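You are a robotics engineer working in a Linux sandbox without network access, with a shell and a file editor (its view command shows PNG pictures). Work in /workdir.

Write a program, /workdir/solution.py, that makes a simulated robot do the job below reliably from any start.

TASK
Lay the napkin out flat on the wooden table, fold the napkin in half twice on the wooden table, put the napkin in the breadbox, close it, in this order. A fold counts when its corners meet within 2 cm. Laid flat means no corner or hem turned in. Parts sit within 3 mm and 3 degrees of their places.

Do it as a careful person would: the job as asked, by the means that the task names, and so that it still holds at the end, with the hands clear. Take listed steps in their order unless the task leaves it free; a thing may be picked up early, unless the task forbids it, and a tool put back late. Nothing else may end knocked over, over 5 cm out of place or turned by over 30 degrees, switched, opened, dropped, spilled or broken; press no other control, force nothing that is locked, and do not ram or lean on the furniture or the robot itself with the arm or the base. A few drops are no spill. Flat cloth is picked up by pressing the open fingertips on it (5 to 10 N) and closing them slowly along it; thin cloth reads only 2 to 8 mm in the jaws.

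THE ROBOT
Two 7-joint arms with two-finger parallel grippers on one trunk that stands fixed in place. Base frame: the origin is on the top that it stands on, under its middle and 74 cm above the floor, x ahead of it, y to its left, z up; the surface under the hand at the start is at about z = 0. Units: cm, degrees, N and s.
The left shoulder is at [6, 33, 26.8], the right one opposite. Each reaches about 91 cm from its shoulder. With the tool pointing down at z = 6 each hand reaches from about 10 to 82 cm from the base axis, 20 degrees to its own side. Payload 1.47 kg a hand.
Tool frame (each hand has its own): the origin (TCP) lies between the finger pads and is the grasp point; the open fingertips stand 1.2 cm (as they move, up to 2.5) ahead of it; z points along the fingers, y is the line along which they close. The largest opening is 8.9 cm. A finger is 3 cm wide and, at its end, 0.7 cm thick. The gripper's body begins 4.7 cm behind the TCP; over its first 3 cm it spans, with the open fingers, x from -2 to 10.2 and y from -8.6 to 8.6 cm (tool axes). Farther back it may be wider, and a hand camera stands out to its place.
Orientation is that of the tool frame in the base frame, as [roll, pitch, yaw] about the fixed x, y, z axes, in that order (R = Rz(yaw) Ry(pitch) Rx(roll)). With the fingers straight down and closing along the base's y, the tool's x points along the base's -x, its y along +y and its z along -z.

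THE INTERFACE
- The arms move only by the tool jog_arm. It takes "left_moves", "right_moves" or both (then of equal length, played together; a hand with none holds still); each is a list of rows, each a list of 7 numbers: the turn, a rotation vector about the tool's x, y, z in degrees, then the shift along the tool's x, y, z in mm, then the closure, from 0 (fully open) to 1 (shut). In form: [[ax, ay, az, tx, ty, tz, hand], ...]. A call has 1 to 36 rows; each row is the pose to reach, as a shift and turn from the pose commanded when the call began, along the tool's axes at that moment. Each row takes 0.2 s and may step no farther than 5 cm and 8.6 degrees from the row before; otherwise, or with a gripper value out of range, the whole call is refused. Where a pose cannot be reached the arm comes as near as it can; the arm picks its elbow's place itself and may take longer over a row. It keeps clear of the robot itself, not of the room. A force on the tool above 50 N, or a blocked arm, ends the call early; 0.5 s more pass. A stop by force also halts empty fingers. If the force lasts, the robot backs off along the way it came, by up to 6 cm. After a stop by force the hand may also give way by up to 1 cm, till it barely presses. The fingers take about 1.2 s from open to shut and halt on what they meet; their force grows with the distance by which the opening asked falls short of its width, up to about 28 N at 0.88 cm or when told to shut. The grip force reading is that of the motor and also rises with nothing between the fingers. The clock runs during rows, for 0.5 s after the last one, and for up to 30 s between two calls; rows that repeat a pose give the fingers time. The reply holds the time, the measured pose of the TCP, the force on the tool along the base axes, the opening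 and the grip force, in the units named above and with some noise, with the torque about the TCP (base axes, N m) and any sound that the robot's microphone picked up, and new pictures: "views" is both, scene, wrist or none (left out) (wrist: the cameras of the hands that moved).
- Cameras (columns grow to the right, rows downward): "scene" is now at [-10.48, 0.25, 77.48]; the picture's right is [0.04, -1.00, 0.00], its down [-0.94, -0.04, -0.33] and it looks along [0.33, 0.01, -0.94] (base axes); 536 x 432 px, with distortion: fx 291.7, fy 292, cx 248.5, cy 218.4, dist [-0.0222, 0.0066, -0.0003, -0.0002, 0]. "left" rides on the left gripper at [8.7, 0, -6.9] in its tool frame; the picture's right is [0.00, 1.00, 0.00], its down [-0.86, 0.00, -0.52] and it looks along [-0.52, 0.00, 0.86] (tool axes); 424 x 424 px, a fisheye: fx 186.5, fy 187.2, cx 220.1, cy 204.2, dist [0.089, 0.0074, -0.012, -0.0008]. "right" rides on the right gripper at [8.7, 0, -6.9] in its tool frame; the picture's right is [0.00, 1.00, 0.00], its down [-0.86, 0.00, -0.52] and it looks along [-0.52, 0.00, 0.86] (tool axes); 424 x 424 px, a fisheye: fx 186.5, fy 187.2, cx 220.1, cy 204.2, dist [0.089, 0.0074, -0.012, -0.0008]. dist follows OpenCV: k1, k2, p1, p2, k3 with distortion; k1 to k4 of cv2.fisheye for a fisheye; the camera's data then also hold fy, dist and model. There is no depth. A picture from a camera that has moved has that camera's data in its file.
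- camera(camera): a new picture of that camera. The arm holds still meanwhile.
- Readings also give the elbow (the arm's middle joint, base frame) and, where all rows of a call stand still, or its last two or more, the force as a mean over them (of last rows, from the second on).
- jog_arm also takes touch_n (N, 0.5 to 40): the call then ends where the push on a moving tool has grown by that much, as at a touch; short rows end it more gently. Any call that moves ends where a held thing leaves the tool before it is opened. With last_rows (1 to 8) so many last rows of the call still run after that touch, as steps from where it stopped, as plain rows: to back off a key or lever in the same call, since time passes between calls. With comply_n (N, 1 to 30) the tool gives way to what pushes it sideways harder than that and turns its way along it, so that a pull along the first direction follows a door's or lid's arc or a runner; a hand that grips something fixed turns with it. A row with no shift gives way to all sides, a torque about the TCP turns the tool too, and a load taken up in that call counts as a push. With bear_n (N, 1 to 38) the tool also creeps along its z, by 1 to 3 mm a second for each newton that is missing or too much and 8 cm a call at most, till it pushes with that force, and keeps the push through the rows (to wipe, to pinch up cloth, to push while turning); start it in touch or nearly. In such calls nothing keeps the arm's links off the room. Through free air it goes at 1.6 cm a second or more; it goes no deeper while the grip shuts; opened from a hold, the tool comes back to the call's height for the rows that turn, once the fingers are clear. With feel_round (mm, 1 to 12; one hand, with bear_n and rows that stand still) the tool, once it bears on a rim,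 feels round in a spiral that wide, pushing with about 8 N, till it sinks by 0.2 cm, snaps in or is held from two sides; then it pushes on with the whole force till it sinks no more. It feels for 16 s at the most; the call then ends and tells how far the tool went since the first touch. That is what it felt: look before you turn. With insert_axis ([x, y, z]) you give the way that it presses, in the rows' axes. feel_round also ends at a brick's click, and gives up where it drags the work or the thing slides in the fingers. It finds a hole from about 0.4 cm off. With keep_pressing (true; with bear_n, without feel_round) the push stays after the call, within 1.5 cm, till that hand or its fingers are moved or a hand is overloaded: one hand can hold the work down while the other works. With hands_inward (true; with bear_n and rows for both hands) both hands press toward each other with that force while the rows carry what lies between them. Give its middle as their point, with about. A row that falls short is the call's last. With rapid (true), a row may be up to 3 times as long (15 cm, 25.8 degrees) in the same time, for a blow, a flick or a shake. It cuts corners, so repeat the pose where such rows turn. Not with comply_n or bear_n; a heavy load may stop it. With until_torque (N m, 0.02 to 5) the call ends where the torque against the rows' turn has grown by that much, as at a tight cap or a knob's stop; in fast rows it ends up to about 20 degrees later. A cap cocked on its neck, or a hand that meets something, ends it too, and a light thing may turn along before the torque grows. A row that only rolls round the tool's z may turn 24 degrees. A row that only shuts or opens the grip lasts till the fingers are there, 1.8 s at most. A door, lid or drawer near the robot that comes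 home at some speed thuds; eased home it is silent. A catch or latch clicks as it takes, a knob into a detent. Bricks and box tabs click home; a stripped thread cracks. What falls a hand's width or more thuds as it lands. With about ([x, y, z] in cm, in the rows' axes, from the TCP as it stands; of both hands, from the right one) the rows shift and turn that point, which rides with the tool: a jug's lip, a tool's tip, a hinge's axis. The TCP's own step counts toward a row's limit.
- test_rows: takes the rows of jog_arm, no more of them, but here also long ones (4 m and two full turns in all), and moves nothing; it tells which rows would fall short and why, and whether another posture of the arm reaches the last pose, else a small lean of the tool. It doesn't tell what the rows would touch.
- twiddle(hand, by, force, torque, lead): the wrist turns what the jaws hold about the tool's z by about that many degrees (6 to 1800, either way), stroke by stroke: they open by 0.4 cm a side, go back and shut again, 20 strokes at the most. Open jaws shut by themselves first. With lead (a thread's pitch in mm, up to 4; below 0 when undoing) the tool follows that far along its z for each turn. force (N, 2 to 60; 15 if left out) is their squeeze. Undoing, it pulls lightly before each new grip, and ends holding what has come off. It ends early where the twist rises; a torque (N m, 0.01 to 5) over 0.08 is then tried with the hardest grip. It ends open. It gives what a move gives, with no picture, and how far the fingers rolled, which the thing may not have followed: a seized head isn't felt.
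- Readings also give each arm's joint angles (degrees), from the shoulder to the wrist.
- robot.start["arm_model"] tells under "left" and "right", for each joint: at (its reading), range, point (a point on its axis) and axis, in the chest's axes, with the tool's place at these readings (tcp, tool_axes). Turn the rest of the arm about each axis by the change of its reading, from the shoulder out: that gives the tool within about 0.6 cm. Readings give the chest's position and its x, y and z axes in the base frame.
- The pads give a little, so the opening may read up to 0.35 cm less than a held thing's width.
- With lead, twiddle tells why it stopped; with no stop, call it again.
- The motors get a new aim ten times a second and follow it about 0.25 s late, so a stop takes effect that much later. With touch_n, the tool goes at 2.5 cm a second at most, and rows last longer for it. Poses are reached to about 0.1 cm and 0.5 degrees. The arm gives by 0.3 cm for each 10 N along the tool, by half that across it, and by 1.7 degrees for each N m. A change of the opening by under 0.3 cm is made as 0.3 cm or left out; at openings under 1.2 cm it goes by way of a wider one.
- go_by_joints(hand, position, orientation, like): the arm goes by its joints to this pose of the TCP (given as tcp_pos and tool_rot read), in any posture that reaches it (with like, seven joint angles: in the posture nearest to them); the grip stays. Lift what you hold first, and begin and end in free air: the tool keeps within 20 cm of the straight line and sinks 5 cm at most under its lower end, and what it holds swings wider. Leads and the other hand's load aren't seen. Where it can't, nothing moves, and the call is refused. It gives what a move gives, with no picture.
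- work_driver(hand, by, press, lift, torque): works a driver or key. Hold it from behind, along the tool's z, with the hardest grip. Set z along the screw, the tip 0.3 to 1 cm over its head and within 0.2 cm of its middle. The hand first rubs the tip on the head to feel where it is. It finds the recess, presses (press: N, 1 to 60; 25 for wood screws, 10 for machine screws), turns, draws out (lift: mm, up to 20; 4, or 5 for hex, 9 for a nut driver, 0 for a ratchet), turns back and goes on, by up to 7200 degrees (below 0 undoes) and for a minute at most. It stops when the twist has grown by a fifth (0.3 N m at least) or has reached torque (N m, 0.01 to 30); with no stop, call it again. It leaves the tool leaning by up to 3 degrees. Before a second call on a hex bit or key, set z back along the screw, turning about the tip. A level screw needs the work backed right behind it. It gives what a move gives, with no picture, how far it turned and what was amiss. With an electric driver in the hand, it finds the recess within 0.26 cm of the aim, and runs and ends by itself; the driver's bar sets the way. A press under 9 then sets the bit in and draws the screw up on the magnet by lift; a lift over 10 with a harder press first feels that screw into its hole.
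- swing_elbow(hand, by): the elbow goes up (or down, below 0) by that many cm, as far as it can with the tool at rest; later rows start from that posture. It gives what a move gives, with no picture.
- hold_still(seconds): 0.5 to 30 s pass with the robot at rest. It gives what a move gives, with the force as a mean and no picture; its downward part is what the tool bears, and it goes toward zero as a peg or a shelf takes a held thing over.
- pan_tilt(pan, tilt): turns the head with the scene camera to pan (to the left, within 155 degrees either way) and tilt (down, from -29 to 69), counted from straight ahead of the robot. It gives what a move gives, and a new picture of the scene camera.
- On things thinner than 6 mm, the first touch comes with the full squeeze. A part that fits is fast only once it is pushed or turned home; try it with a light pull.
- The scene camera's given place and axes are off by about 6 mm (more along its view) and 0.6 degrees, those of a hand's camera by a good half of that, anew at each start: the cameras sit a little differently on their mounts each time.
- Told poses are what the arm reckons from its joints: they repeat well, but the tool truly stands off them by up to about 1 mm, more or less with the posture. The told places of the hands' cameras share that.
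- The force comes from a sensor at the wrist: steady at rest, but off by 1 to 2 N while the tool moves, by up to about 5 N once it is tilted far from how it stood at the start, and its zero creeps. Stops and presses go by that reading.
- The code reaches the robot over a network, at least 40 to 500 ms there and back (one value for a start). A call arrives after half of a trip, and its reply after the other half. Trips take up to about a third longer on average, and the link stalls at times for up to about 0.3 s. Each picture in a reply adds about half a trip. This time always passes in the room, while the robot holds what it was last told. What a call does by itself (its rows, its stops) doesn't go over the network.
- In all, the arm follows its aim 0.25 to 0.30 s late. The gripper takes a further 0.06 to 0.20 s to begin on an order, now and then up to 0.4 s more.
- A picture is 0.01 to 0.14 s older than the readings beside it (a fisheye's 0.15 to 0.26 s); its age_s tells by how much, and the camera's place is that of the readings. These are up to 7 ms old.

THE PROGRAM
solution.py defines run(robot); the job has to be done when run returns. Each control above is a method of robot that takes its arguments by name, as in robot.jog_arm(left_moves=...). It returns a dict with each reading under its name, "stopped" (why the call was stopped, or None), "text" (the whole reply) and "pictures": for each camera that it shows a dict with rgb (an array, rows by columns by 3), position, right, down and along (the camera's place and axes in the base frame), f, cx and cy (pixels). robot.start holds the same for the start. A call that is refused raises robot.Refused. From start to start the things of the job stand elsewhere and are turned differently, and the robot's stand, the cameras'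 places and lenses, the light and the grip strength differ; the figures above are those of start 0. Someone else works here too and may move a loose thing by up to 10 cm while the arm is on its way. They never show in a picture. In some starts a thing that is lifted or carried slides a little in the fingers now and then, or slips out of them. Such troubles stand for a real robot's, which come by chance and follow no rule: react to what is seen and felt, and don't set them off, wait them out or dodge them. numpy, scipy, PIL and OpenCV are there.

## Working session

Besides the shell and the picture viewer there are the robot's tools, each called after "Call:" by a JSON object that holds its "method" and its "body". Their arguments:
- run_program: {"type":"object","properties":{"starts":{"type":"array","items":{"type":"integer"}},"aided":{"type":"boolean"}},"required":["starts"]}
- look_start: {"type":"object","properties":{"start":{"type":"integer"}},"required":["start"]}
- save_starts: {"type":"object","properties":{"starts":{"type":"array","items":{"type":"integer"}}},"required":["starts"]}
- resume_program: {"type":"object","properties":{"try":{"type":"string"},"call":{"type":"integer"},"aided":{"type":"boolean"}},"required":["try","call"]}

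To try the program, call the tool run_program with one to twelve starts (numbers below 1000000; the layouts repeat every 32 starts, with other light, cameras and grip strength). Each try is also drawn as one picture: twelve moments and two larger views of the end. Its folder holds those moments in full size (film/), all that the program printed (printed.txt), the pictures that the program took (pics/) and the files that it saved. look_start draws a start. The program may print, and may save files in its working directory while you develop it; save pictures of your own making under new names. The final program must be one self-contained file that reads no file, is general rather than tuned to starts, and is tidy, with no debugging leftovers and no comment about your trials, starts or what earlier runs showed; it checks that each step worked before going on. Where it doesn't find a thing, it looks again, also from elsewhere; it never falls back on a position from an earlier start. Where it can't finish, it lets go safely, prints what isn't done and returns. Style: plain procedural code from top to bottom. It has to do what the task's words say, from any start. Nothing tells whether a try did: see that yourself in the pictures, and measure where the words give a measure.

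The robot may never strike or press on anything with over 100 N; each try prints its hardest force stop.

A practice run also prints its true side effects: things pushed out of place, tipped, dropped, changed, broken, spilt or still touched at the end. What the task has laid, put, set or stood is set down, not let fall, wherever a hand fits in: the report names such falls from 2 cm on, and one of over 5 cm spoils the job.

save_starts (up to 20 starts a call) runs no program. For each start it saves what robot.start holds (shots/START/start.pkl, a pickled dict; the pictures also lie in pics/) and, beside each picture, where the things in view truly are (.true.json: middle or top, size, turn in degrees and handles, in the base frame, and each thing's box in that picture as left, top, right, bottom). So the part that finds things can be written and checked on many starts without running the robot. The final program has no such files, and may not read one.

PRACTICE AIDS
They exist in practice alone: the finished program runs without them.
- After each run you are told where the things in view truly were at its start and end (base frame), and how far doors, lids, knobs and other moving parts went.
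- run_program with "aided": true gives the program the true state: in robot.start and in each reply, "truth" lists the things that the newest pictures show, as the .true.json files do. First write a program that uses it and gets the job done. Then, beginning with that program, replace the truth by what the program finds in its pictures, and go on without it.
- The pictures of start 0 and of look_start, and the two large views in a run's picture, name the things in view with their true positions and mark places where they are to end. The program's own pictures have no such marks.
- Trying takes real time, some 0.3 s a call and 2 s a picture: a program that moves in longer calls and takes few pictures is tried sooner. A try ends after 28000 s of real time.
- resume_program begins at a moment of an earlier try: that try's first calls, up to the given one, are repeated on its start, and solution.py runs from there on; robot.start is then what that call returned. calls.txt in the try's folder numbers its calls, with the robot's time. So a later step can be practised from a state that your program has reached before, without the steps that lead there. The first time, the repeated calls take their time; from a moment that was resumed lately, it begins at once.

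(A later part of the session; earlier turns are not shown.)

```bash
cd /workdir/dev && cat main.py
```

```text
CLOTH = 33.6
BITE = 4.4


class Trouble(Exception):
    pass


def at(q, z):
    return np.r_[q[:2], z, q[3:]]


def off(q, xy, dz=0.0):
    return q + np.r_[xy, dz, 0, 0, 0]


def width(h):
    return S["last"][h + "_grip_width"]


def picture(h, tag):
    pic = corrected(note(S["robot"].camera(camera=h))["pictures"][h], S["mount"][h])
    keep(pic, tag)
    return pic


def go(h, pose, grip=None):
    """Through free air to the pose; by the joints if the elbow has wandered or the turn is long."""
    joints = S["last"][h + "_joint angles"]
    if abs(joints[2]) > 40 or abs(joints[4]) > 50 or abs(twist(h, pose, pose[3]) - twist(h, S[h], S[h][3])) > 150:
        swing(h, pose)
    grips = None if grip is None else {h: grip}
    if move({h: [pose, pose]}, 4.5, 8.3, curved=True, grips=grips)["stopped"] or np.linalg.norm(S[h][:3] - pose[:3]) > 1.5:
        swing(h, pose)
        move({h: pose}, grips=grips)


def rise(z=14):
    """Lifts the low hands; the right one first comes out from under the left arm."""
    if S["right"][1] > 26:
        move({"right": at(off(S["right"], [3, 22 - S["right"][1]]), max(S["right"][2], 8))})
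    low = {h: at(S[h], z) for h in HANDS if S[h][2] < z - 3}
    if low:
        move(low)


def park_right():
    pose = P([32, S["box"][1] - 4], 20, -45)
    if np.abs(S["right"] - pose).max() > 1.5:
        go("right", pose, 0)


def zone():
    """The free stretch of table between the box and the lid."""
    half = lambda q: SIDE / 2 * np.abs(unit(q[2])).sum()
    return S["box"][1] + half(S["box"]), S["lid"][1] - half(S["lid"])


def update_things(view):
    for name, top in (("box", RIM), ("lid", PLATE)):
        if np.linalg.norm(view["eye"][:2] - S[name][:2]) < 48:
            score, place = find_square(view, top, S[name])
            if score > 0.27:
                if np.linalg.norm(place[:2] - S[name][:2]) > 2:
                    log("   MOVED", name, S[name].round(1), place.round(1), round(score, 2))
                S[name] = place


def look(tag, xy=None, z=27, cam=0):
    rise()
    park_right()
    go("left", P([37, zone()[0] + 20] if xy is None else xy, z, cam), 0)
    view = top_view(picture("left", tag), 0.4)
    show(tag); nap()
    return view


def survey_table():
    S["mount"] = {}
    move({"left": shifted("left", dz=0.2), "right": P([36, -16], 28, 150)}, grips={"left": 0, "right": 0})
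    swing("right", P([34, -26], 24, -20))
    swing("left", P([40, 2], 30, 0))
    for h in HANDS:
        pic = snap(h, "mount")
        error, quality = mount_error(pic)
        log("mount", h, error.round(2), round(quality, 2))
        S["mount"][h] = error if quality > 0.25 else np.zeros(3)
    for y in (2, 50, 25, 65, -15):
        go("left", P([40, y], 30, 0))
        view = top_view(picture("left", "zone"), 0)
        for near in ([40, y - 16], [40, y + 6]):
            place = find_square(view, 3, find_square(view, 3, near)[1])[1]
            name = "lid" if find_knob(view, place, 7)[0] > 0.3 else "box"
            score, place = find_square(view, PLATE if name == "lid" else RIM, place)
            log("  square", name, round(score, 2), place.round(1))
            if score > 0.35 and name not in S:
                S[name] = place
        if "edge" not in S and far_edge(view, y - 20, y + 20):
            S["edge"] = far_edge(view, y - 20, y + 20) - 0.8
        if cloth_mask(view).any():
            S["seen"] = outline(cloth_mask(view)).mean(0)
        if all(k in S for k in ("box", "lid", "edge")):
            log("  table", S["box"], S["lid"], S["edge"]); lid_truth()
            return True
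    return False


def over(xy):
    """Where the left hand best looks down on a place from."""
    out = np.asarray(xy) - BASE["left"]
    if xy[1] > 42 and xy[0] < 28:
        return BASE["left"] + unit(min(angle(out), 85) - 5) * max(31, np.linalg.norm(out)), 22, min(angle(out), 85) + 65
    return np.array([np.clip(xy[0], 36, 45), max(xy[1], -20)]), 27, 0


def find_napkin(tag):
    """The rim of the napkin, from a view that shows as much of it as can be had."""
    best = None
    for place in (S.pop("seen", None), None, np.array([12.0, 58.0]), np.array([34.0, -10.0]), np.array([40.0, 55.0])):
        for _ in range(2):
            view = look(tag, *(() if place is None else over(place)))
            update_things(view)
            mask = cloth_mask(view)
            if mask.sum() * RES**2 < 25:
                break
            rim = survey(view, mask)
            if best is None or rim["seen"].mean() > best["seen"].mean():
                best = rim
            if rim["seen"].mean() > 0.93:
                return rim
            place = (rim["rim"].min(0) + rim["rim"].max(0)) / 2
        if best is not None:
            return best
    raise Trouble("the napkin is not in sight")


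def surface(xy):
    """Height of what lies under a fingertip here, or None where a finger can't press."""
    for name, inner, top in (("box", SIDE / 2 - 3, 0.6), ("lid", SIDE / 2 + 1, PLATE)):
        d = np.abs(np.array([unit(S[name][2]), unit(S[name][2] + 90)]) @ (xy - S[name][:2])).max()
        if d < inner:
            return None if name == "lid" and d < 5 else top
        if name == "box" and d < SIDE / 2 + 2:
            return None
    return None if xy[0] > S["edge"] + 0.3 else 0.0


def can_pinch(h, xy, out):
    heights = [surface(xy), surface(xy + 4.6 * unit(out))]
    clear = np.linalg.norm(xy) > 14 and (np.linalg.norm(xy - BASE["right"]) > 20 if h == "left" else xy[1] < 28)
    return None not in heights and heights[0] == heights[1] and 22 < np.linalg.norm(xy - BASE[h]) < 78 and clear


def hold(h, xy, z, cam):
    """Like air, and the right hand leans clear of the left arm where it passes under it."""
    pose = air(h, xy, z, cam)
    if h == "right" and xy[0] < 36:
        pose[5] = min(pose[5], -np.clip(xy[1] - 26, 0, 10))
    return pose


def reach_down(spots, opening):
    """Brings each hand just over its spot, given with its camera's bearing; it leans only so that both fingertips stay level."""
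    poses = {}
    for h, (xy, cam) in spots.items():
        out = xy - BASE[h]
        lean = air(h, xy, 3, cam)[4:] + out / np.linalg.norm(out) * 2 * max(0, 26 - np.linalg.norm(out))
        share = lean @ unit(cam) / (np.linalg.norm(lean) + 1e-9)
        poses[h] = P(xy, (surface(xy) or 0) + 3.2, cam, unit(cam) * np.linalg.norm(lean) * share / max(share**2, 0.4))
    rise(11)
    for h in HANDS:
        if h in poses:
            go(h, at(poses[h], 11), closure(opening))
    move({h: at(q, 7.5) for h, q in poses.items()})
    move(poses, 1.0, touch_n=10)
    if any(np.linalg.norm(S[h][:3] - q[:3]) > 1.2 for h, q in poses.items()):
        show("short", *poses)
        raise Trouble("a hand could not get down to the napkin")


def pinch(bites, opening=4.6, force=7):
    """bites: for each hand, where its inner finger presses, the bearing to its outer finger, and its camera's bearing."""
    reach_down({h: (xy + unit(out) * opening / 2, cam) for h, (xy, out, cam) in bites.items()}, opening)
    widths = [opening] * 4 + list(np.linspace(opening, 0, 7)[1:]) + [0]
    play({h: [off(S[h], -unit(bites[h][1]) * (opening - w) * 0.45) + [0, 0, 0, 0.3 * (i % 2), 0, 0] for i, w in enumerate(widths)] for h in bites},
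         grips={h: [closure(w) for w in widths] for h in bites}, bear_n=force)
    show("pinch", *bites)
    if any(width(h) < 0.1 for h in bites):
        raise Trouble("a pinch came up empty")


def carry(goals, step=4.0, **kw):
    r = move(goals, step, **kw)
    if (r["stopped"] and "touch_n" not in kw) or any(width(h) < 0.1 for h in goals):
        show("lost", *goals)
        raise Trouble("the napkin was lost or a hand was stopped")


def let_go(hands, opening=3.0):
    play({h: [S[h]] for h in hands}, grips={h: closure(opening) for h in hands})


def stroke(outs):
    """Pins the cloth with one finger and strokes it flat with the other."""
    widths = [0.4] * 5 + list(np.linspace(0.4, 6.4, 8)[1:]) + [6.4]
    play({h: [off(S[h], unit(outs[h]) * (w - 0.4) * 0.5) for w in widths] for h in outs}, grips={h: [closure(w) for w in widths] for h in outs}, bear_n=3)
    move({h: shifted(h, dz=5) for h in outs}, step=2.5)
    if S.get("peek"):
        picture("right", "s"); picture("left", "s"); nap()


def smooth(outs):
    """Lets go of the corners and strokes them flat."""
    let_go(outs)
    q = {h: S[h].copy() for h in outs}
    for h in outs:
        if np.linalg.norm(q[h][4:]) < 3:
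            q[h][4:] = -4 * unit(outs[h])
    move({h: shifted(h, dz=3) for h in outs}, step=2.5)
    if S.get("peek"):
        picture("right", "r"); picture("left", "r"); nap()
    move({h: [off(q[h], -unit(outs[h]) * 2.5, 2.5), off(q[h], -unit(outs[h]) * 2.5, 0.2)] for h in outs}, step=1.5, grips={h: closure(0.4) for h in outs})
    stroke(outs)


def recover():
    """Sets down whatever is still held and opens the hands."""
    held = [h for h in HANDS if S["grip"][h] > 0.97 and width(h) > 0.1]
    if any(S[h][2] > 7 for h in held):
        if len(held) == 2:
            let_go(["right"])
            held = ["left"]
        h, middle = held[0], np.array([38, zone()[0] + 14])
        other = "left" if h == "right" else "right"
        let_go([other])
        move({other: shifted(other, dy=6 if h == "right" else -6, dz=max(0, 14 - S[other][2]))})
        go(other, P([40, zone()[0] + 50] if h == "right" else [32, S["box"][1] - 4], 24, 0))
        move({h: [air(h, middle, max(S[h][2], 36), S[h][3]), air(h, middle + [4, 10], 5, S[h][3])]}, curved=True)
    let_go(HANDS)


def cam_for(h, xy, out, ends=()):
    """Of the two camera bearings that close along out, the one that twists the wrist least, here and at the ends of the carry."""
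    def cost(cam):
        first = twist(h, xy, cam)
        return max([abs(first)] + [abs(first + turn - angle(p - BASE[h]) + angle(xy - BASE[h])) for p, turn in ends])
    return min((out + 90, out - 90), key=cost)


def drape(xy, out):
    """Hangs the napkin from one point and trails it across the table, so that its lowest corner lies free."""
    h, (y0, y1) = "left", zone()
    pinch({h: (xy, out, cam_for(h, xy, out))})
    end, way = np.array([S["edge"] - 5, min(y1 - 5, y0 + 41)]), unit(52)
    start = end - 49 * way
    bearing, roll = angle(S[h][:2] - BASE[h]), twist(h, S[h], S[h][3])
    first, last = (-38, -38) if roll < 55 else (70, 142)
    up = BASE[h] + unit(bearing) * np.clip(np.linalg.norm(S[h][:2] - BASE[h]), 34, 45)
    carry({h: [at(S[h], 14), air(h, up, 50, bearing + roll), air(h, start + 4 * way, 52, first)]}, 4.5, curved=True)
    carry({h: [air(h, start + s * way, z, first + (last - first) * s / 49) for s, z in ((1, 48), (22, 30), (42, 11), (49, 4))]}, 3.5)
    let_go([h])
    S["used"] = [xy, end]


def abreast(mid, z, line, gap, cams):
    """Both hands on a line of this bearing from the right one to the left one."""
    return {h: hold(h, mid + side * unit(line) * gap / 2, z, cams[h]) for h, side in (("left", 1), ("right", -1))}


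def together(*stages):
    return {h: [s[h] for s in stages] for h in HANDS}


def span():
    """The middle between the hands, the bearing from the right one to the left one, and their distance."""
    d = S["left"][:2] - S["right"][:2]
    return S["right"][:2] + d / 2, angle(d), np.linalg.norm(d)


def spread(points, outs, side):
    """Takes the two ends of a hem, hangs the napkin from them and lays it out between the box and the lid. side: 1 if the cloth lies left of the line from right to left hand."""
    y0 = zone()[0]
    line = angle(points["left"] - points["right"])
    x = min(S["edge"] - 3.6, 52.5)
    turns = {h: -line + {"left": 45, "right": 135}[h] - (outs[h] - line) % 180 for h in HANDS}
    ends = {"left": np.array([x, y0 + 36]), "right": np.array([x - 30, y0 + 36])}
    cams = {h: cam_for(h, points[h], outs[h], [(ends[h], turns[h]), (ends[h] - [0, 33], turns[h] / 2 - line / 2)]) for h in HANDS}
    pinch({h: (points[h], outs[h], cams[h]) for h in HANDS})
    cam_at = lambda t, u: {h: cams[h] - line * t + (turns[h] + line) * u for h in HANDS}
    mid, _, gap = span()
    gap, hang = gap - 0.3, np.array([x - 15, y0 + 2])
    first = np.clip(mid + 10 * unit(line + 90 * side), [32, y0 + 6], [44, y0 + 24])
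    carry(together(abreast(mid, 7, line, gap, cams), abreast(first, 22, line, gap, cam_at(0, 0.3)),
                   abreast((first + hang) / 2, 36, line / 2, gap, cam_at(0.5, 0.5)), abreast(hang, 39, 0, gap, cam_at(1, 0.7))), 3.5)
    if gap < 29.4:
        carry(abreast(hang, 39, 0, 30.2, cam_at(1, 0.7)), 0.5, touch_n=2.5)
        gap = span()[2] - 0.2
        show("taut", *HANDS)
    stages = ((0.5, 37, 0.7), (7, 31.5, 0.8), (19, 19.5, 1), (31, 8, 1), (35.5, 6, 1), (34.2, 3.2, 1), (35.8, 3.1, 1))
    carry(together(*[abreast(np.array([x - gap / 2, y0 + y]), z, 0, gap, cam_at(1, u)) for y, z, u in stages]), 3)
    show("down", *HANDS)
    smooth({"right": 135, "left": 45})


def corner_near(rim, guess, out, span=7.0):
    """Where the two edges that leave a corner meet, or None if they aren't seen."""
    normals, levels = [], []
    for side in (1, -1):
        t, n = unit(out + 180 + 45 * side), unit(out - 45 * side)
        s, d = (rim - guess) @ t, (rim - guess) @ n
        near = (s > 2.5) & (s < span) & (np.abs(d) < np.minimum(s - 0.5, 3.5))
        if near.sum() < 10:
            return None
        normals.append(n)
        levels.append(guess @ n + np.median(d[near]))
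    return np.linalg.solve(normals, levels)


def rectangle(rim):
    """The corners of a roughly oblong rim by their bearings, its yaw, its four sides, and how far each corner's tip falls short."""
    if len(rim) < 100:
        raise Trouble("the napkin is not in sight")
    box = cv2.boxPoints(cv2.minAreaRect(rim.astype(np.float32))).astype(float)
    yaw = wrap(angle(box[1] - box[0]), 90)
    corners, short = {}, {}
    for out in (45, 135, -135, -45):
        c = box[np.argmax(box @ unit(out + yaw))]
        for _ in range(2):
            better = corner_near(rim, c, out + yaw, 9)
            c = c if better is None else better
        corners[out], short[out] = c, c @ unit(out + yaw) - (rim @ unit(out + yaw)).max()
    c = np.array(list(corners.values()))
    sides = np.linalg.norm(c - np.roll(c, -1, 0), axis=1)
    area = cv2.contourArea(rim.astype(np.float32))
    dent = max(cv2.pointPolygonTest(c.astype(np.float32), tuple(map(float, p)), True) for p in rim[::3])
    log("   rect", {k: v.round(1).tolist() for k, v in corners.items()}, "yaw", round(yaw), "sides", sides.round(1), "short", np.round(list(short.values()), 1), "area", round(area), "dent", round(dent, 1))
    return {"corners": corners, "yaw": yaw, "sides": sides, "short": short, "area": area, "dent": dent}


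def lies_open(r):
    return r["sides"].min() > CLOTH - 0.9 and r["area"] > 0.975 * CLOTH**2


def lies_well(r):
    """Whether the hands can get at it for the first fold."""
    c = r["corners"]
    return abs(r["yaw"]) < 12 and 3 < c[-45][1] - zone()[0] < 14 and max(c[45][0], c[-45][0]) < S["edge"] + 0.5 and c[-135][0] > 14


def best_hem(sv):
    """The best whole hem on the rim that the two hands can take: their points, bearings and the cloth's side."""
    o, n = sv["rim"], len(sv["rim"])
    ends = [t["i"] for t in tips(sv, 35)]
    best = (0, None)
    for i in ends:
        for j in ends:
            run = np.arange(i, i + (j - i) % n) % n
            length, chord = 0.2 * len(run), np.linalg.norm(o[j] - o[i])
            if not 26 < length < 38 or chord < max(0.85 * length, 25.5) or chord > 35:
                continue
            share = sv["hem"][run[10:-10]].mean()
            score = share - 0.04 * abs(chord - 32.3) + min(sv["bend"][i], 80) / 400 + min(sv["bend"][j], 80) / 400
            grips = []
            for k, way in ((i, 1), (j, -1)):
                along = angle(o[(k + 35 * way) % n] - o[(k + 5 * way) % n])
                opening = np.clip(180 - sv["bend"][k], 50, 90)
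                out = along + 180 + way * opening / 2
                grips.append((o[k] - unit(out) * 2.6, out))
            log("   hem?", o[i].round(1), o[j].round(1), round(chord, 1), round(share, 2), round(score, 2))
            for (right, left), side in ((grips, 1), (grips[::-1], -1)):
                line = angle(left[0] - right[0])
                cost = 0.001 * abs(line)
                if share > 0.6 and -30 < line < 150 and can_pinch("right", *right) and can_pinch("left", *left) and score - cost > best[0]:
                    best = (score - cost, ({"right": right[0], "left": left[0]}, {"right": right[1], "left": left[1]}, side))
    return best[1]


def best_tip(sv):
    """The point to hang the napkin from: a corner if one shows, else whatever stands out farthest."""
    o = sv["rim"]
    centre = o.mean(0)
    options = [(t["at"], t["out"], min(t["bend"], 100) / 10 + 0.5 * np.minimum(t["runs"], 12).sum()) for t in tips(sv, 40)]
    options += [(o[i], sv["heading"][i] - 90, -10) for i in range(0, len(o), 10)]
    options += [(p + unit(out) * 2.4, out, -30) for p in (centre + o[::20]) / 2 for out in (0, 90)]
    options = [(p - unit(out) * 2.4, out, score + 0.5 * np.linalg.norm(p - centre) - 2 * max(0, 27 - np.linalg.norm(p - BASE["left"])) - 12 * sum(np.linalg.norm(p - q) < 6 for q in S["used"])) for p, out, score in options]
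    options = [t for t in options if can_pinch("left", t[0], t[1])]
    if not options:
        raise Trouble("no part of the napkin can be reached")
    return max(options, key=lambda t: t[2])[:2]


def press_out(r, curled):
    """Strokes curled corners of the open napkin flat."""
    picks = {"right": -135, "left": -45 if -45 in curled else 45}
    outs = {h: out + r["yaw"] for h, out in picks.items() if out in curled}
    spots = {h: r["corners"][picks[h]] - unit(outs[h]) * (r["short"][picks[h]] + 4) for h in outs}
    reach_down({h: (spots[h], cam_for(h, spots[h], outs[h])) for h in outs}, 0.4)
    stroke(outs)


def lay_flat():
    """Works the napkin open until it lies flat, and gives its rectangle."""
    last, before = None, 0
    while S["rounds"] > 0:
        S["rounds"] -= 1
        try:
            if np.diff(zone())[0] < 43.5:
                push_lid_aside()
            sv = find_napkin("u%02d" % (ROUNDS - S["rounds"]))
            r = rectangle(sv["rim"])
            curled = [out for out, short in r["short"].items() if short > 1.15]
            if lies_open(r) and lies_well(r) and not curled and r["dent"] < 1.2:
                return r
            hem = best_hem(sv)
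            if lies_open(r) and lies_well(r) and curled and 135 not in curled and last != "press":
                log("-> press", curled)
                last = "press"
                press_out(r, curled)
            elif hem and (last != "spread" or r["area"] > min(before + 60, 1000)):
                log("-> spread", hem)
                last, before = "spread", r["area"]
                spread(*hem)
            else:
                xy, out = best_tip(sv)
                log("-> drape", xy.round(1), round(out))
                last, S["used"] = "drape", [xy]
                drape(xy, out)
        except Trouble as e:
            log("   TROUBLE:", e)
            recover()
    raise Trouble("the napkin would not lie flat")


def find_again(tag, targets, outs):
    """The corners near these places, as the hands' cameras see them now."""
    found = {}
    for h in HANDS:
        view = top_view(picture(h, tag + "m"), 0.3)
        rim = outline(cloth_mask(view))
        if len(rim):
            rim = rim[sample(cv2.erode(view["ok"].astype(np.uint8), disc(0.4)), rim) > 0.5]
        found[h] = corner_near(rim, targets[h], outs[h], 6.5)
        for _ in range(2):
            found[h] = None if found[h] is None else corner_near(rim, found[h], outs[h], 6.5)
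        log("   target", h, targets[h].round(1), None if found[h] is None else found[h].round(1))
    moved = [found[h] - targets[h] for h in HANDS if found[h] is not None]
    nap()
    return {h: targets[h] + (np.mean(moved, 0) if moved else 0) if found[h] is None else found[h] for h in HANDS}


def turn_over(tag, targets, outs, insets, cams):
    """Carries the held corners in an arc onto their partners, which the hands' cameras find again on the way."""
    start, gap = {h: S[h] for h in HANDS}, span()[2]

    def ends():
        p = {h: targets[h] + insets[h] for h in HANDS}
        return abreast((p["left"] + p["right"]) / 2, 3.3, angle(p["left"] - p["right"]), gap, cams)

    end = ends()
    carry({h: [at(start[h] + (end[h] - start[h]) * t, z) for t, z in ((0.35, 13), (0.6, 12), (0.74, 10.5), (0.74, 10.5))] for h in HANDS}, 2.5)
    targets = find_again(tag, targets, outs)
    end = ends()
    way = unit(span()[1] + 90)
    way *= np.sign(way @ (end["left"] - S["left"])[:2])
    carry({h: [off(end[h], -0.6 * way, 3), off(end[h], -1.4 * way, 0.1), end[h], end[h]] for h in HANDS}, 2.5)
    show("down", *HANDS)
    picture("right", tag + "d"); picture("left", tag + "d"); nap()


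def fold_once(r):
    c, yaw = r["corners"], r["yaw"]
    pinch({"right": (c[-135] - unit(-135 + yaw) * BITE, -135 + yaw, -45 + yaw), "left": (c[-45] - unit(-45 + yaw) * BITE, -45 + yaw, 45 + yaw)}, BITE + 1.2)
    picture("right", "Ap"); picture("left", "Ap"); nap()
    pull = unit(yaw - 90) * np.clip(c[135][1] - max(26, zone()[0] + 26), 0, 13)
    carry({h: [off(S[h], 0.15 * pull, 5), off(S[h], 1.15 * pull, 7)] for h in HANDS}, 2.5)
    outs = {"right": 135 + yaw, "left": 45 + yaw}
    turn_over("A", {"right": c[135] + pull, "left": c[45] + pull}, outs, {h: -unit(outs[h]) * (BITE - 0.3) for h in HANDS}, {"right": 45 + yaw, "left": -45 + yaw})
    smooth(outs)
    return rectangle(outline(cloth_mask(look("half", [37, c[135][1] + pull[1] - 8], 22))))


def take_far_end(r, bite, margin, opening):
    c, yaw = r["corners"], r["yaw"]
    pinch({"right": (c[-45] - unit(yaw) * bite + unit(yaw + 90) * margin, yaw, yaw - 90), "left": (c[45] - unit(yaw) * bite - unit(yaw + 90) * margin, yaw, yaw + 90)}, opening)


def fold_again(r):
    c, yaw = r["corners"], r["yaw"]
    take_far_end(r, 4.0, 1.7, 6.0)
    picture("right", "Bp"); picture("left", "Bp"); nap()
    pull = max(0.0, 28.5 - c[135][0]) * unit(yaw)
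    carry({h: [hold(h, S[h][:2] + t * pull, z, S[h][3]) for t, z in ((0.15, 7), (1.05, 8))] for h in HANDS}, 2.5)
    insets = {h: unit(yaw) * 3.6 + unit(yaw + 90) * side * 1.7 for h, side in (("left", -1), ("right", 1))}
    turn_over("B", {"right": c[-135] + pull, "left": c[135] + pull}, {"right": -135 + yaw, "left": 135 + yaw}, insets, {"right": yaw - 90, "left": yaw + 90})
    smooth({h: yaw + 180 for h in HANDS})
    return rectangle(outline(cloth_mask(look("quarter", [37, c[135][1] - 8], 18))))


def stow(r):
    take_far_end(r, 3.2, 2.2, 5.2)
    picture("right", "Cp"); nap()
    (mid, line, gap), box, yaw = span(), S["box"][:2], S["box"][2]
    cams, turned = {h: S[h][3] for h in HANDS}, {"right": yaw - 90, "left": yaw + 90}
    carry(together(abreast(mid - [1, 0], 8, line, gap, cams), abreast(mid - [7, 0], 18, line, gap, cams), abreast(mid - [8, 3], 24, line, gap, cams),
                   abreast(box - 8.5 * unit(yaw), 24, 90 + yaw, gap, turned)), 2.2)
    picture("right", "Ch"); nap()
    carry(together(*[abreast(box + s * unit(yaw), z, 90 + yaw, gap, turned) for s, z in ((-8.5, 19), (-7, 15.8), (2, 7), (5.6, 4.2))]), 2.0)
    show("down", *HANDS)
    picture("right", "Cd"); nap()
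    let_go(HANDS, 2.5)
    move({h: shifted(h, dz=11) for h in HANDS}, 2.5)
    go("right", P([36, box[1] - 28], 24, -45), 0)
    go("left", P(box - [4, 0], 19, 0), 0)
    pic = picture("left", "stowed"); nap()
    return rectangle(outline(cloth_mask(top_view(pic, 1.0))))


def measure(name, z):
    """The top of the box or lid as fit_square gives it, seen from straight above."""
    for _ in range(3):
        spot = S[name][:2] - [4, 0]
        go("left", P(spot, z + 14, 0), 0)
        pic = picture("left", name)
        score, place = find_square(top_view(pic, 0), z, S[name])
        fit = fit_square(pic, place[:2], place[2], z) if score > 0.25 else None
        log("   measure", name, round(score, 2), place.round(1), None if fit is None else fit.round(2)); lid_truth()
        if score > 0.25:
            S[name] = place if fit is None else fit[:3]
        if fit is not None and np.linalg.norm(fit[:2] - [4, 0] - spot) < 2.5:
            return fit
    raise Trouble(f"the {name} can't be made out")


def take_lid():
    """Grips the lid's knob, and gives the height of the lid's underside."""
    fit = measure("lid", S.get("lid z", PLATE))
    pose = P(fit[:2] - KNOB * np.radians(fit[4:]) / 2, fit[3] + KNOB - 0.2, fit[2])
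    move({"left": at(pose, pose[2] + 4.5)}, grips={"left": closure(6.5)})
    if move({"left": pose}, 1.0, touch_n=5)["stopped"]:
        raise Trouble("the hand met something over the lid")
    play({"left": [S["left"]] * 2}, grips={"left": 1})
    show("knob", "left")
    if not 2.6 < width("left") < 3.7:
        raise Trouble("the knob was missed")
    return fit[3] - PLATE


def push_lid_aside():
    rise()
    park_right()
    take_lid()
    shift = np.array([0, 47 - np.diff(zone())[0]])
    move({"left": [off(S["left"], [0, 0], 0.5), off(S["left"], shift, 0.5), off(S["left"], shift)]}, 2)
    let_go(["left"], 6.5)
    S["lid"][:2] += shift
    rise()
    measure("lid", PLATE)


def close_box():
    box = measure("box", RIM)
    take_lid()
    h, low = "left", S["left"][2]
    above = P(box[:2], low + RIM + 0.8, box[2])
    beside = off(at(above, low + 0.8), [0, SIDE + 2.5])
    carry({h: [at(S[h], low + 0.8), beside, at(beside, above[2]), above, above]}, 3)
    for _ in range(3):
        fit = fit_square(picture(h, "held"), S[h][:2], S[h][3], S[h][2] - low + PLATE)
        log("   held", None if fit is None else fit.round(2), S[h].round(2)); lid_truth()
        if fit is None:
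            break
        miss = box[:3] - fit[:3]
        if np.linalg.norm(miss[:2]) < 0.06 and abs(miss[2]) < 0.4:
            break
        goal = S[h] + [miss[0], miss[1], 0, miss[2], 0, 0]
        carry({h: [goal, goal]})
    move({h: at(S[h], low + RIM - 1.2)}, 0.3, touch_n=3)
    show("touch", h); picture(h, "touch"); lid_truth()
    q = S[h]
    play({h: [q + [0.2 * unit(a)[0], 0.2 * unit(a)[1], 0, 0.6 * unit(2 * a)[1], 0, 0] for a in range(0, 720, 45)] + [q]}, bear_n=4)
    show("wiggled", h); picture(h, "touch"); lid_truth()
    let_go([h], 6.5)
    move({h: shifted(h, dz=6)})
    S["lid"] = box[:3].copy()
    lid = measure("lid", RIM + 0.6)
    log("   seat", (lid - box).round(2))


ROUNDS = 10


def run(robot):
    begin(robot)
    S["rounds"], S["used"] = ROUNDS, []
    if not survey_table():
        print("not found")
        return
    try:
        stow(fold_again(fold_once(lay_flat())))
        close_box()
    except Trouble as e:
        log("   TROUBLE:", e)
        recover()
        look("last")
```

```bash
cd /workdir/dev && cat vbox.py && cat r1.py r2.py && cat stg.py raw.py && cat build.sh; ls /workdir
```

```text
SIDE, RIM, PLATE, KNOB = 24.0, 5.0, 1.2, 3.0


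def brown_mask(view):
    cloth = cv2.dilate(cloth_mask(view), disc(0.4)) > 0
    brown = view["ok"] & ~cloth & (view["red"] > 0.035) & (view["red"] - 0.2 * view["light"] > 0.13) & (view["light"] < -0.1)
    return brown.astype(np.float32), view["ok"] & ~cloth


def find_square(view, top, near):
    """Best place of a brown square block of this height, as (score, [x, y, yaw]); the view is one of the table's plane."""
    tone = 4 * np.clip(view["red"], 0, 0.3) - 0.5 * np.clip(view["light"], -1.6, 0.3)
    tone[view["yellow"] + view["red"] < -0.2] = 0
    tone[~brown_mask(view)[1]] = np.nan
    eye = view["eye"]
    along = np.linspace(-11, 11, 12)

    def score(centres, yaw):
        total = 0
        for k in range(4):
            n, t = unit(yaw + 90 * k), unit(yaw + 90 * k + 90)
            p = centres[:, None] + n * SIDE / 2 + along[:, None] * t
            z = np.where((eye[:2] - centres) @ n > SIDE / 2, 0, top)[:, None, None]
            p = eye[:2] + (p - eye[:2]) * eye[2] / (eye[2] - z)
            total = total + np.nan_to_num(np.clip(sample(tone, p - 0.7 * n) - sample(tone, p + 0.7 * n), -0.3, 0.6), nan=0.1).mean(1) / 4
        return total

    best = (0.0, np.r_[near[:2], 0.0])
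    for reach, step, turns in ((12, 1.0, np.arange(-45, 45, 5.0)), (1, 0.2, np.arange(-4, 4.1, 1))):
        grid = best[1][:2] + np.stack(np.meshgrid(*[np.arange(-reach, reach + 0.01, step)] * 2), -1).reshape(-1, 2)
        for yaw in best[1][2] + turns:
            s = score(grid, yaw)
            if s.max() > best[0]:
                best = (float(s.max()), np.r_[grid[s.argmax()], wrap(yaw, 90)])
    return best


def find_knob(view, near=None, reach=14):
    """The grey spot with brown wood all round it, as (score, place)."""
    def ring(img, inner, outer):
        kernel = disc(outer).astype(np.float32)
        if inner:
            m = int(round((outer - inner) / RES))
            kernel[m:-m, m:-m] -= disc(inner)
        return cv2.filter2D(img.astype(np.float32), -1, kernel / kernel.sum())
    brown, seen = brown_mask(view)
    grey = np.where(view["ok"], np.clip(-(view["red"] + 0.5 * view["yellow"]) * 5 + 0.2, 0, 1), 0)
    around = ring(brown, 2.6, 6.0) / (ring(view["ok"], 2.6, 6.0) + 0.05)
    score = ring(grey, 0, 1.6) * np.clip((around - 0.45) / 0.3, 0, 1)
    if near is not None:
        score = score * (np.hypot(GX - near[0], GY - near[1]) < reach)
    i = np.unravel_index(score.argmax(), score.shape)
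    w = grey * (np.hypot(GX - GX[i], GY - GY[i]) < 2.4) + 1e-12
    return float(score[i]), np.array([(GX * w).sum(), (GY * w).sum()]) / w.sum()


def far_edge(view, y0, y1):
    cols = (GY[0] > y0) & (GY[0] < y1)
    level = np.where(view["ok"] & (cloth_mask(view) == 0), view["yellow"] + view["red"], np.nan)[:, cols]
    drop = np.nan_to_num(np.clip(np.roll(level, -4, 0) - np.roll(level, 4, 0), -0.4, 0.4)).mean(1) * (GX[:, 0] > 40)
    w = np.maximum(drop - 0.6 * drop.max(), 0) * (np.abs(GX[:, 0] - GX[drop.argmax(), 0]) < 2)
    return float(w @ GX[:, 0] / (w.sum() + 1e-9)) if drop.max() > 0.08 else None


def fit_square(pic, centre, yaw, z):
    """Fits a square's top to its edges in the picture: x, y, yaw, height and the slopes along x and y, or None."""
    logs = np.log(cv2.GaussianBlur(pic["rgb"].astype(np.float32), (0, 0), 0.7) + 2)
    tone = 3 * (logs[..., 0] - logs[..., 1]) - logs[..., 1]
    tone[cv2.dilate(own_hand(pic), np.ones((3, 3), np.uint8)) > 0] = np.nan
    eye = np.array(pic["position"])
    fit = np.array([*centre, yaw, z, 0.0, 0.0])
    for reach in (2.4, 1.2, 0.8, 0.8):
        d = np.linspace(-reach, reach, 49)
        rows, gaps, sides = [], [], []
        for k in range(4):
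            n, t = unit(fit[2] + 90 * k), unit(fit[2] + 90 * k + 90)
            for s in np.linspace(-10.5, 10.5, 22):
                p = n * (SIDE / 2 + d[:, None, None]) + t * (s + np.linspace(-0.4, 0.4, 5)[:, None])
                u, v, ok = project(pic, np.dstack([p + fit[:2], fit[3] + p @ np.radians(fit[4:])]))
                line = np.where(ok, cv2.remap(tone, u.astype(np.float32), v.astype(np.float32), cv2.INTER_LINEAR), np.nan).mean(1)
                lo, hi = np.flatnonzero(np.r_[True, np.isnan(line[:24])])[-1], 24 + np.flatnonzero(np.r_[np.isnan(line[24:]), True])[0]
                if lo > 19 or hi < 30:
                    continue
                rise = line[lo:hi] - line[hi - 3:hi].mean()
                inside = np.flatnonzero(rise > 0.45)
                if len(inside) < 3 or inside[-1] > len(rise) - 5:
                    continue
                j = inside[-1] + np.argmax(rise[inside[-1]:] < 0.3)
                edge = np.interp(0.3, rise[[j, j - 1]], d[lo:hi][[j, j - 1]])
                p = n * SIDE / 2 + t * s
                lever = n @ (p + fit[:2] - eye[:2]) / (eye[2] - fit[3])
                weight = 1 / (1 + max(lever, 0.5) ** 2)
                rows.append(weight * np.array([*n, -np.radians(s), lever, *(lever * np.radians(p))]))
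                gaps.append(weight * edge)
                sides.append(k)
        if np.sum(np.bincount(sides, minlength=4) >= 5) < 3:
            return None
        rows, gaps, w = np.array(rows), np.array(gaps), np.ones(len(gaps))
        prior = np.diag([0, 0, 0, 0.05, 0.015, 0.015]) * (reach / 0.8) ** 2
        for _ in range(6):
            step = np.linalg.lstsq(np.vstack([rows * w[:, None], prior]), np.r_[gaps * w, prior @ (np.r_[fit[:3], z, 0, 0] - fit)], rcond=None)[0]
            miss = np.abs(gaps - rows @ step)
            w = 1 / np.sqrt(1 + (miss / (2 * np.median(miss) + 0.005)) ** 2)
        fit = fit + step
    return fit if np.median(miss) < 0.05 else None


def mount_error(pic):
    """How far a hand camera truly sits from its told place (right, down, along), from the outlines of its own open fingertips."""
    edges = [((x, 4.44, 1.2), (0, -0.7, 0.7)) for x in np.linspace(-1.1, 1.0, 8)]
    edges += [((1.5, y, 1.2), (0.7, 0, 0.7)) for y in np.linspace(4.65, 4.95, 8)]
    edges += [((1.5, 5.14, z), (0.4, 0.9, 0)) for z in np.linspace(0.2, 0.9, 8)]
    at, out = (np.vstack([a, a * [1, -1, 1]]) for a in np.array(edges).transpose(1, 0, 2))
    tool = np.array([[0, 1, 0], [-0.856, 0, -0.517], [-0.517, 0, 0.856]])
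    lens = {**pic, "position": np.zeros(3), "right": np.eye(3)[0], "down": np.eye(3)[1], "along": np.eye(3)[2]}
    grey = np.minimum(pic["rgb"].max(2), np.percentile(pic["rgb"].max(2)[230:270, 180:260], 30)).astype(np.float32)
    best = np.zeros(3)
    for reach, gap, blur in ((1.4, 0.2, 1.5), (0.3, 0.1, 1.0), (0.08, 0.1, 1.0)):
        img = cv2.GaussianBlur(grey, (0, 0), blur)
        grid = best + np.stack(np.meshgrid(*[np.linspace(-reach, reach, 15)] * 3), -1).reshape(-1, 3)
        score = 0
        for side in (1, -1):
            u, v, _ = project(lens, (at + side * gap * out - [8.7, 0, -6.9]) @ tool.T - grid[:, None])
            score = score + side * cv2.remap(img, u.astype(np.float32), v.astype(np.float32), cv2.INTER_LINEAR).mean(1)
        best = grid[score.argmax()]
    return best - MOUNT_BIAS, score.max() / grey.max()


MOUNT_BIAS = np.array([0.02, -0.19, 0.42])


def corrected(pic, error):
    return {**pic, "position": np.array(pic["position"]) + error @ np.array([pic["right"], pic["down"], pic["along"]])}


def restore(robot, mount, box, lid, edge):
    begin(robot)
    S.update(mount={h: np.array(m) for h, m in zip(HANDS, mount)}, box=np.array(box), lid=np.array(lid), edge=edge, rounds=ROUNDS, used=[])


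M0 = ([-0.21, .39, -.01], [-.01, .36, -.05])
M8 = ([-.18, .58, -.62], [.05, .29, -.76])
M9 = ([-.03, .55, -.38], [.08, .32, -.65])
def ridge(points, way, cams, opening=5.0, force=7):
    reach_down({h: (points[h], cams[h]) for h in HANDS}, opening)
    widths = [opening] * 4 + list(np.linspace(opening, 0, 9)[1:]) + [0]
    play({h: [S[h] + [0, 0, 0, 0.3 * (i % 2), 0, 0] for i, w in enumerate(widths)] for h in HANDS}, grips={h: [closure(w) for w in widths] for h in HANDS}, bear_n=force)
    show("ridge", *HANDS)
    picture("right", "p"); picture("left", "p"); nap()


def hang_and_lay(start, way, line, drop=0.0):
    mid, line0, gap = span()
    cams = {h: S[h][3] for h in HANDS}
    turned = {h: cams[h] + line - line0 for h in HANDS}
    carry(together(abreast(mid, 19, line0, gap, cams), abreast(start, 20, line, gap, turned)), 2.5)
    show("hang", *HANDS)
    picture("right", "h"); picture("left", "h"); nap()
    carry(together(*[abreast(start + s * unit(way), z + drop, line, gap, turned) for s, z in ((0, 18), (2, 15.5), (11, 6.5), (15.2, 3.4))]), 2)
    show("down", *HANDS)
    picture("right", "d"); picture("left", "d"); nap()
    let_go(HANDS, 3)
    move({h: [off(S[h], 0.8 * unit(way), 2), off(S[h], 1.5 * unit(way), 8)] for h in HANDS}, 2)


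def mid_fold_1(r):
    c, yaw = r["corners"], r["yaw"]
    near, far = (c[135] + c[-135]) / 2, (c[45] + c[-45]) / 2
    ridge({"right": near + 1.8 * unit(yaw), "left": far - 1.8 * unit(yaw)}, yaw + 90, {"right": yaw, "left": yaw})
    hang_and_lay(np.array([span()[0][0], zone()[0] + 25]), -90, 0)
    return rectangle(outline(cloth_mask(look("half", [37, zone()[0] + 17], 22))))


def mid_fold_2(r, opening=5.0, force=7):
    c, yaw = r["corners"], r["yaw"]
    right, left = (c[-45] + c[-135]) / 2, (c[45] + c[135]) / 2
    ridge({"right": right + 1.8 * unit(yaw + 90), "left": left - 1.8 * unit(yaw + 90)}, yaw, {"right": yaw - 90, "left": yaw + 90}, opening, force)
    hang_and_lay(np.array([30, span()[0][1]]), 0, 90)
    return rectangle(outline(cloth_mask(look("quarter", [37, zone()[0] + 17], 18))))
exec(open('/workdir/dev/tools.py').read())
import sys,re
# stg.py out pattern half scale cols runs...
out,pat,half,scale,cols=sys.argv[1],sys.argv[2],float(sys.argv[3]),float(sys.argv[4]),int(sys.argv[5])
ims=[]
for r in sys.argv[6:]:
    fs={}
    for f in sorted(glob.glob(f'{r}/k*.pkl')):
        tag=f.split('_')[-1][:-4]
        if re.fullmatch(pat,tag): fs[tag if tag[0]=='u' else f]=f
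    for f in fs.values():
        d=pickle.load(open(f,'rb'))
        v=top_view(d['pic'],0.4); m=cloth_mask(v)
        t=(d['truth'] or {}).get('napkin')
        pts=[(k[:2],str(i),(0,0,255)) for i,k in enumerate(t['own_corners'])] if t else []
        o=outline(m)
        if len(o)<60: ims.append(np.zeros((9,9,3),np.uint8)); continue
        c=(o.max(0)+o.min(0))/2
        im=draw(v,m*0,pts,centre=c,half=half,scale=scale,label=r.split('start')[-1]+' '+f.split('/')[-1][1:-4])
        sv=survey(v,m); a=to_px(c+half).astype(int).clip(0)
        for p,hm in list(zip(o,sv['hem']))[::2]:
            cv2.circle(im,tuple(((to_px(p)-a+0.5)*scale-0.5).round().astype(int).tolist()),0,(0,255,0) if hm else (0,0,0),-1)
        ims.append(im)
    if len(sys.argv)>7 and pat.startswith('u'):
        while len(ims)%cols: ims.append(np.zeros((9,9,3),np.uint8))
save(out,grid(ims,cols))
exec(open('/workdir/dev/tools.py').read())
import sys
# raw.py out cols crop(x0,y0,x1,y1) scale files...
out,cols,crop,scale=sys.argv[1],int(sys.argv[2]),[int(a) for a in sys.argv[3].split(',')],float(sys.argv[4])
ims=[]
for f in sys.argv[5:]:
    d=pickle.load(open(f,'rb')); im=d['pic']['rgb'][crop[1]:crop[3],crop[0]:crop[2]]
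    im=cv2.resize(im,None,fx=scale,fy=scale,interpolation=cv2.INTER_CUBIC)
    t=(d['truth'] or {}).get('napkin')
    if t:
        u,v,ok=project(d['pic'],t['own_corners'])
        for a,b in zip(u,v): cv2.circle(im,(int((a-crop[0])*scale),int((b-crop[1])*scale)),4,(0,0,255),1)
    cv2.putText(im,f.split('/')[-2].split('_')[-1]+' '+f.split('/')[-1][:-4],(3,14),0,0.5,(0,255,255),1); ims.append(im)
save(out,grid(ims,cols))
cd /workdir/dev; cat base.py vis.py vbox.py main.py "$@" > ../solution.py; python -c "import ast;ast.parse(open('/workdir/solution.py').read())"
dev
pics
runs
shots
solution.py
start0
```

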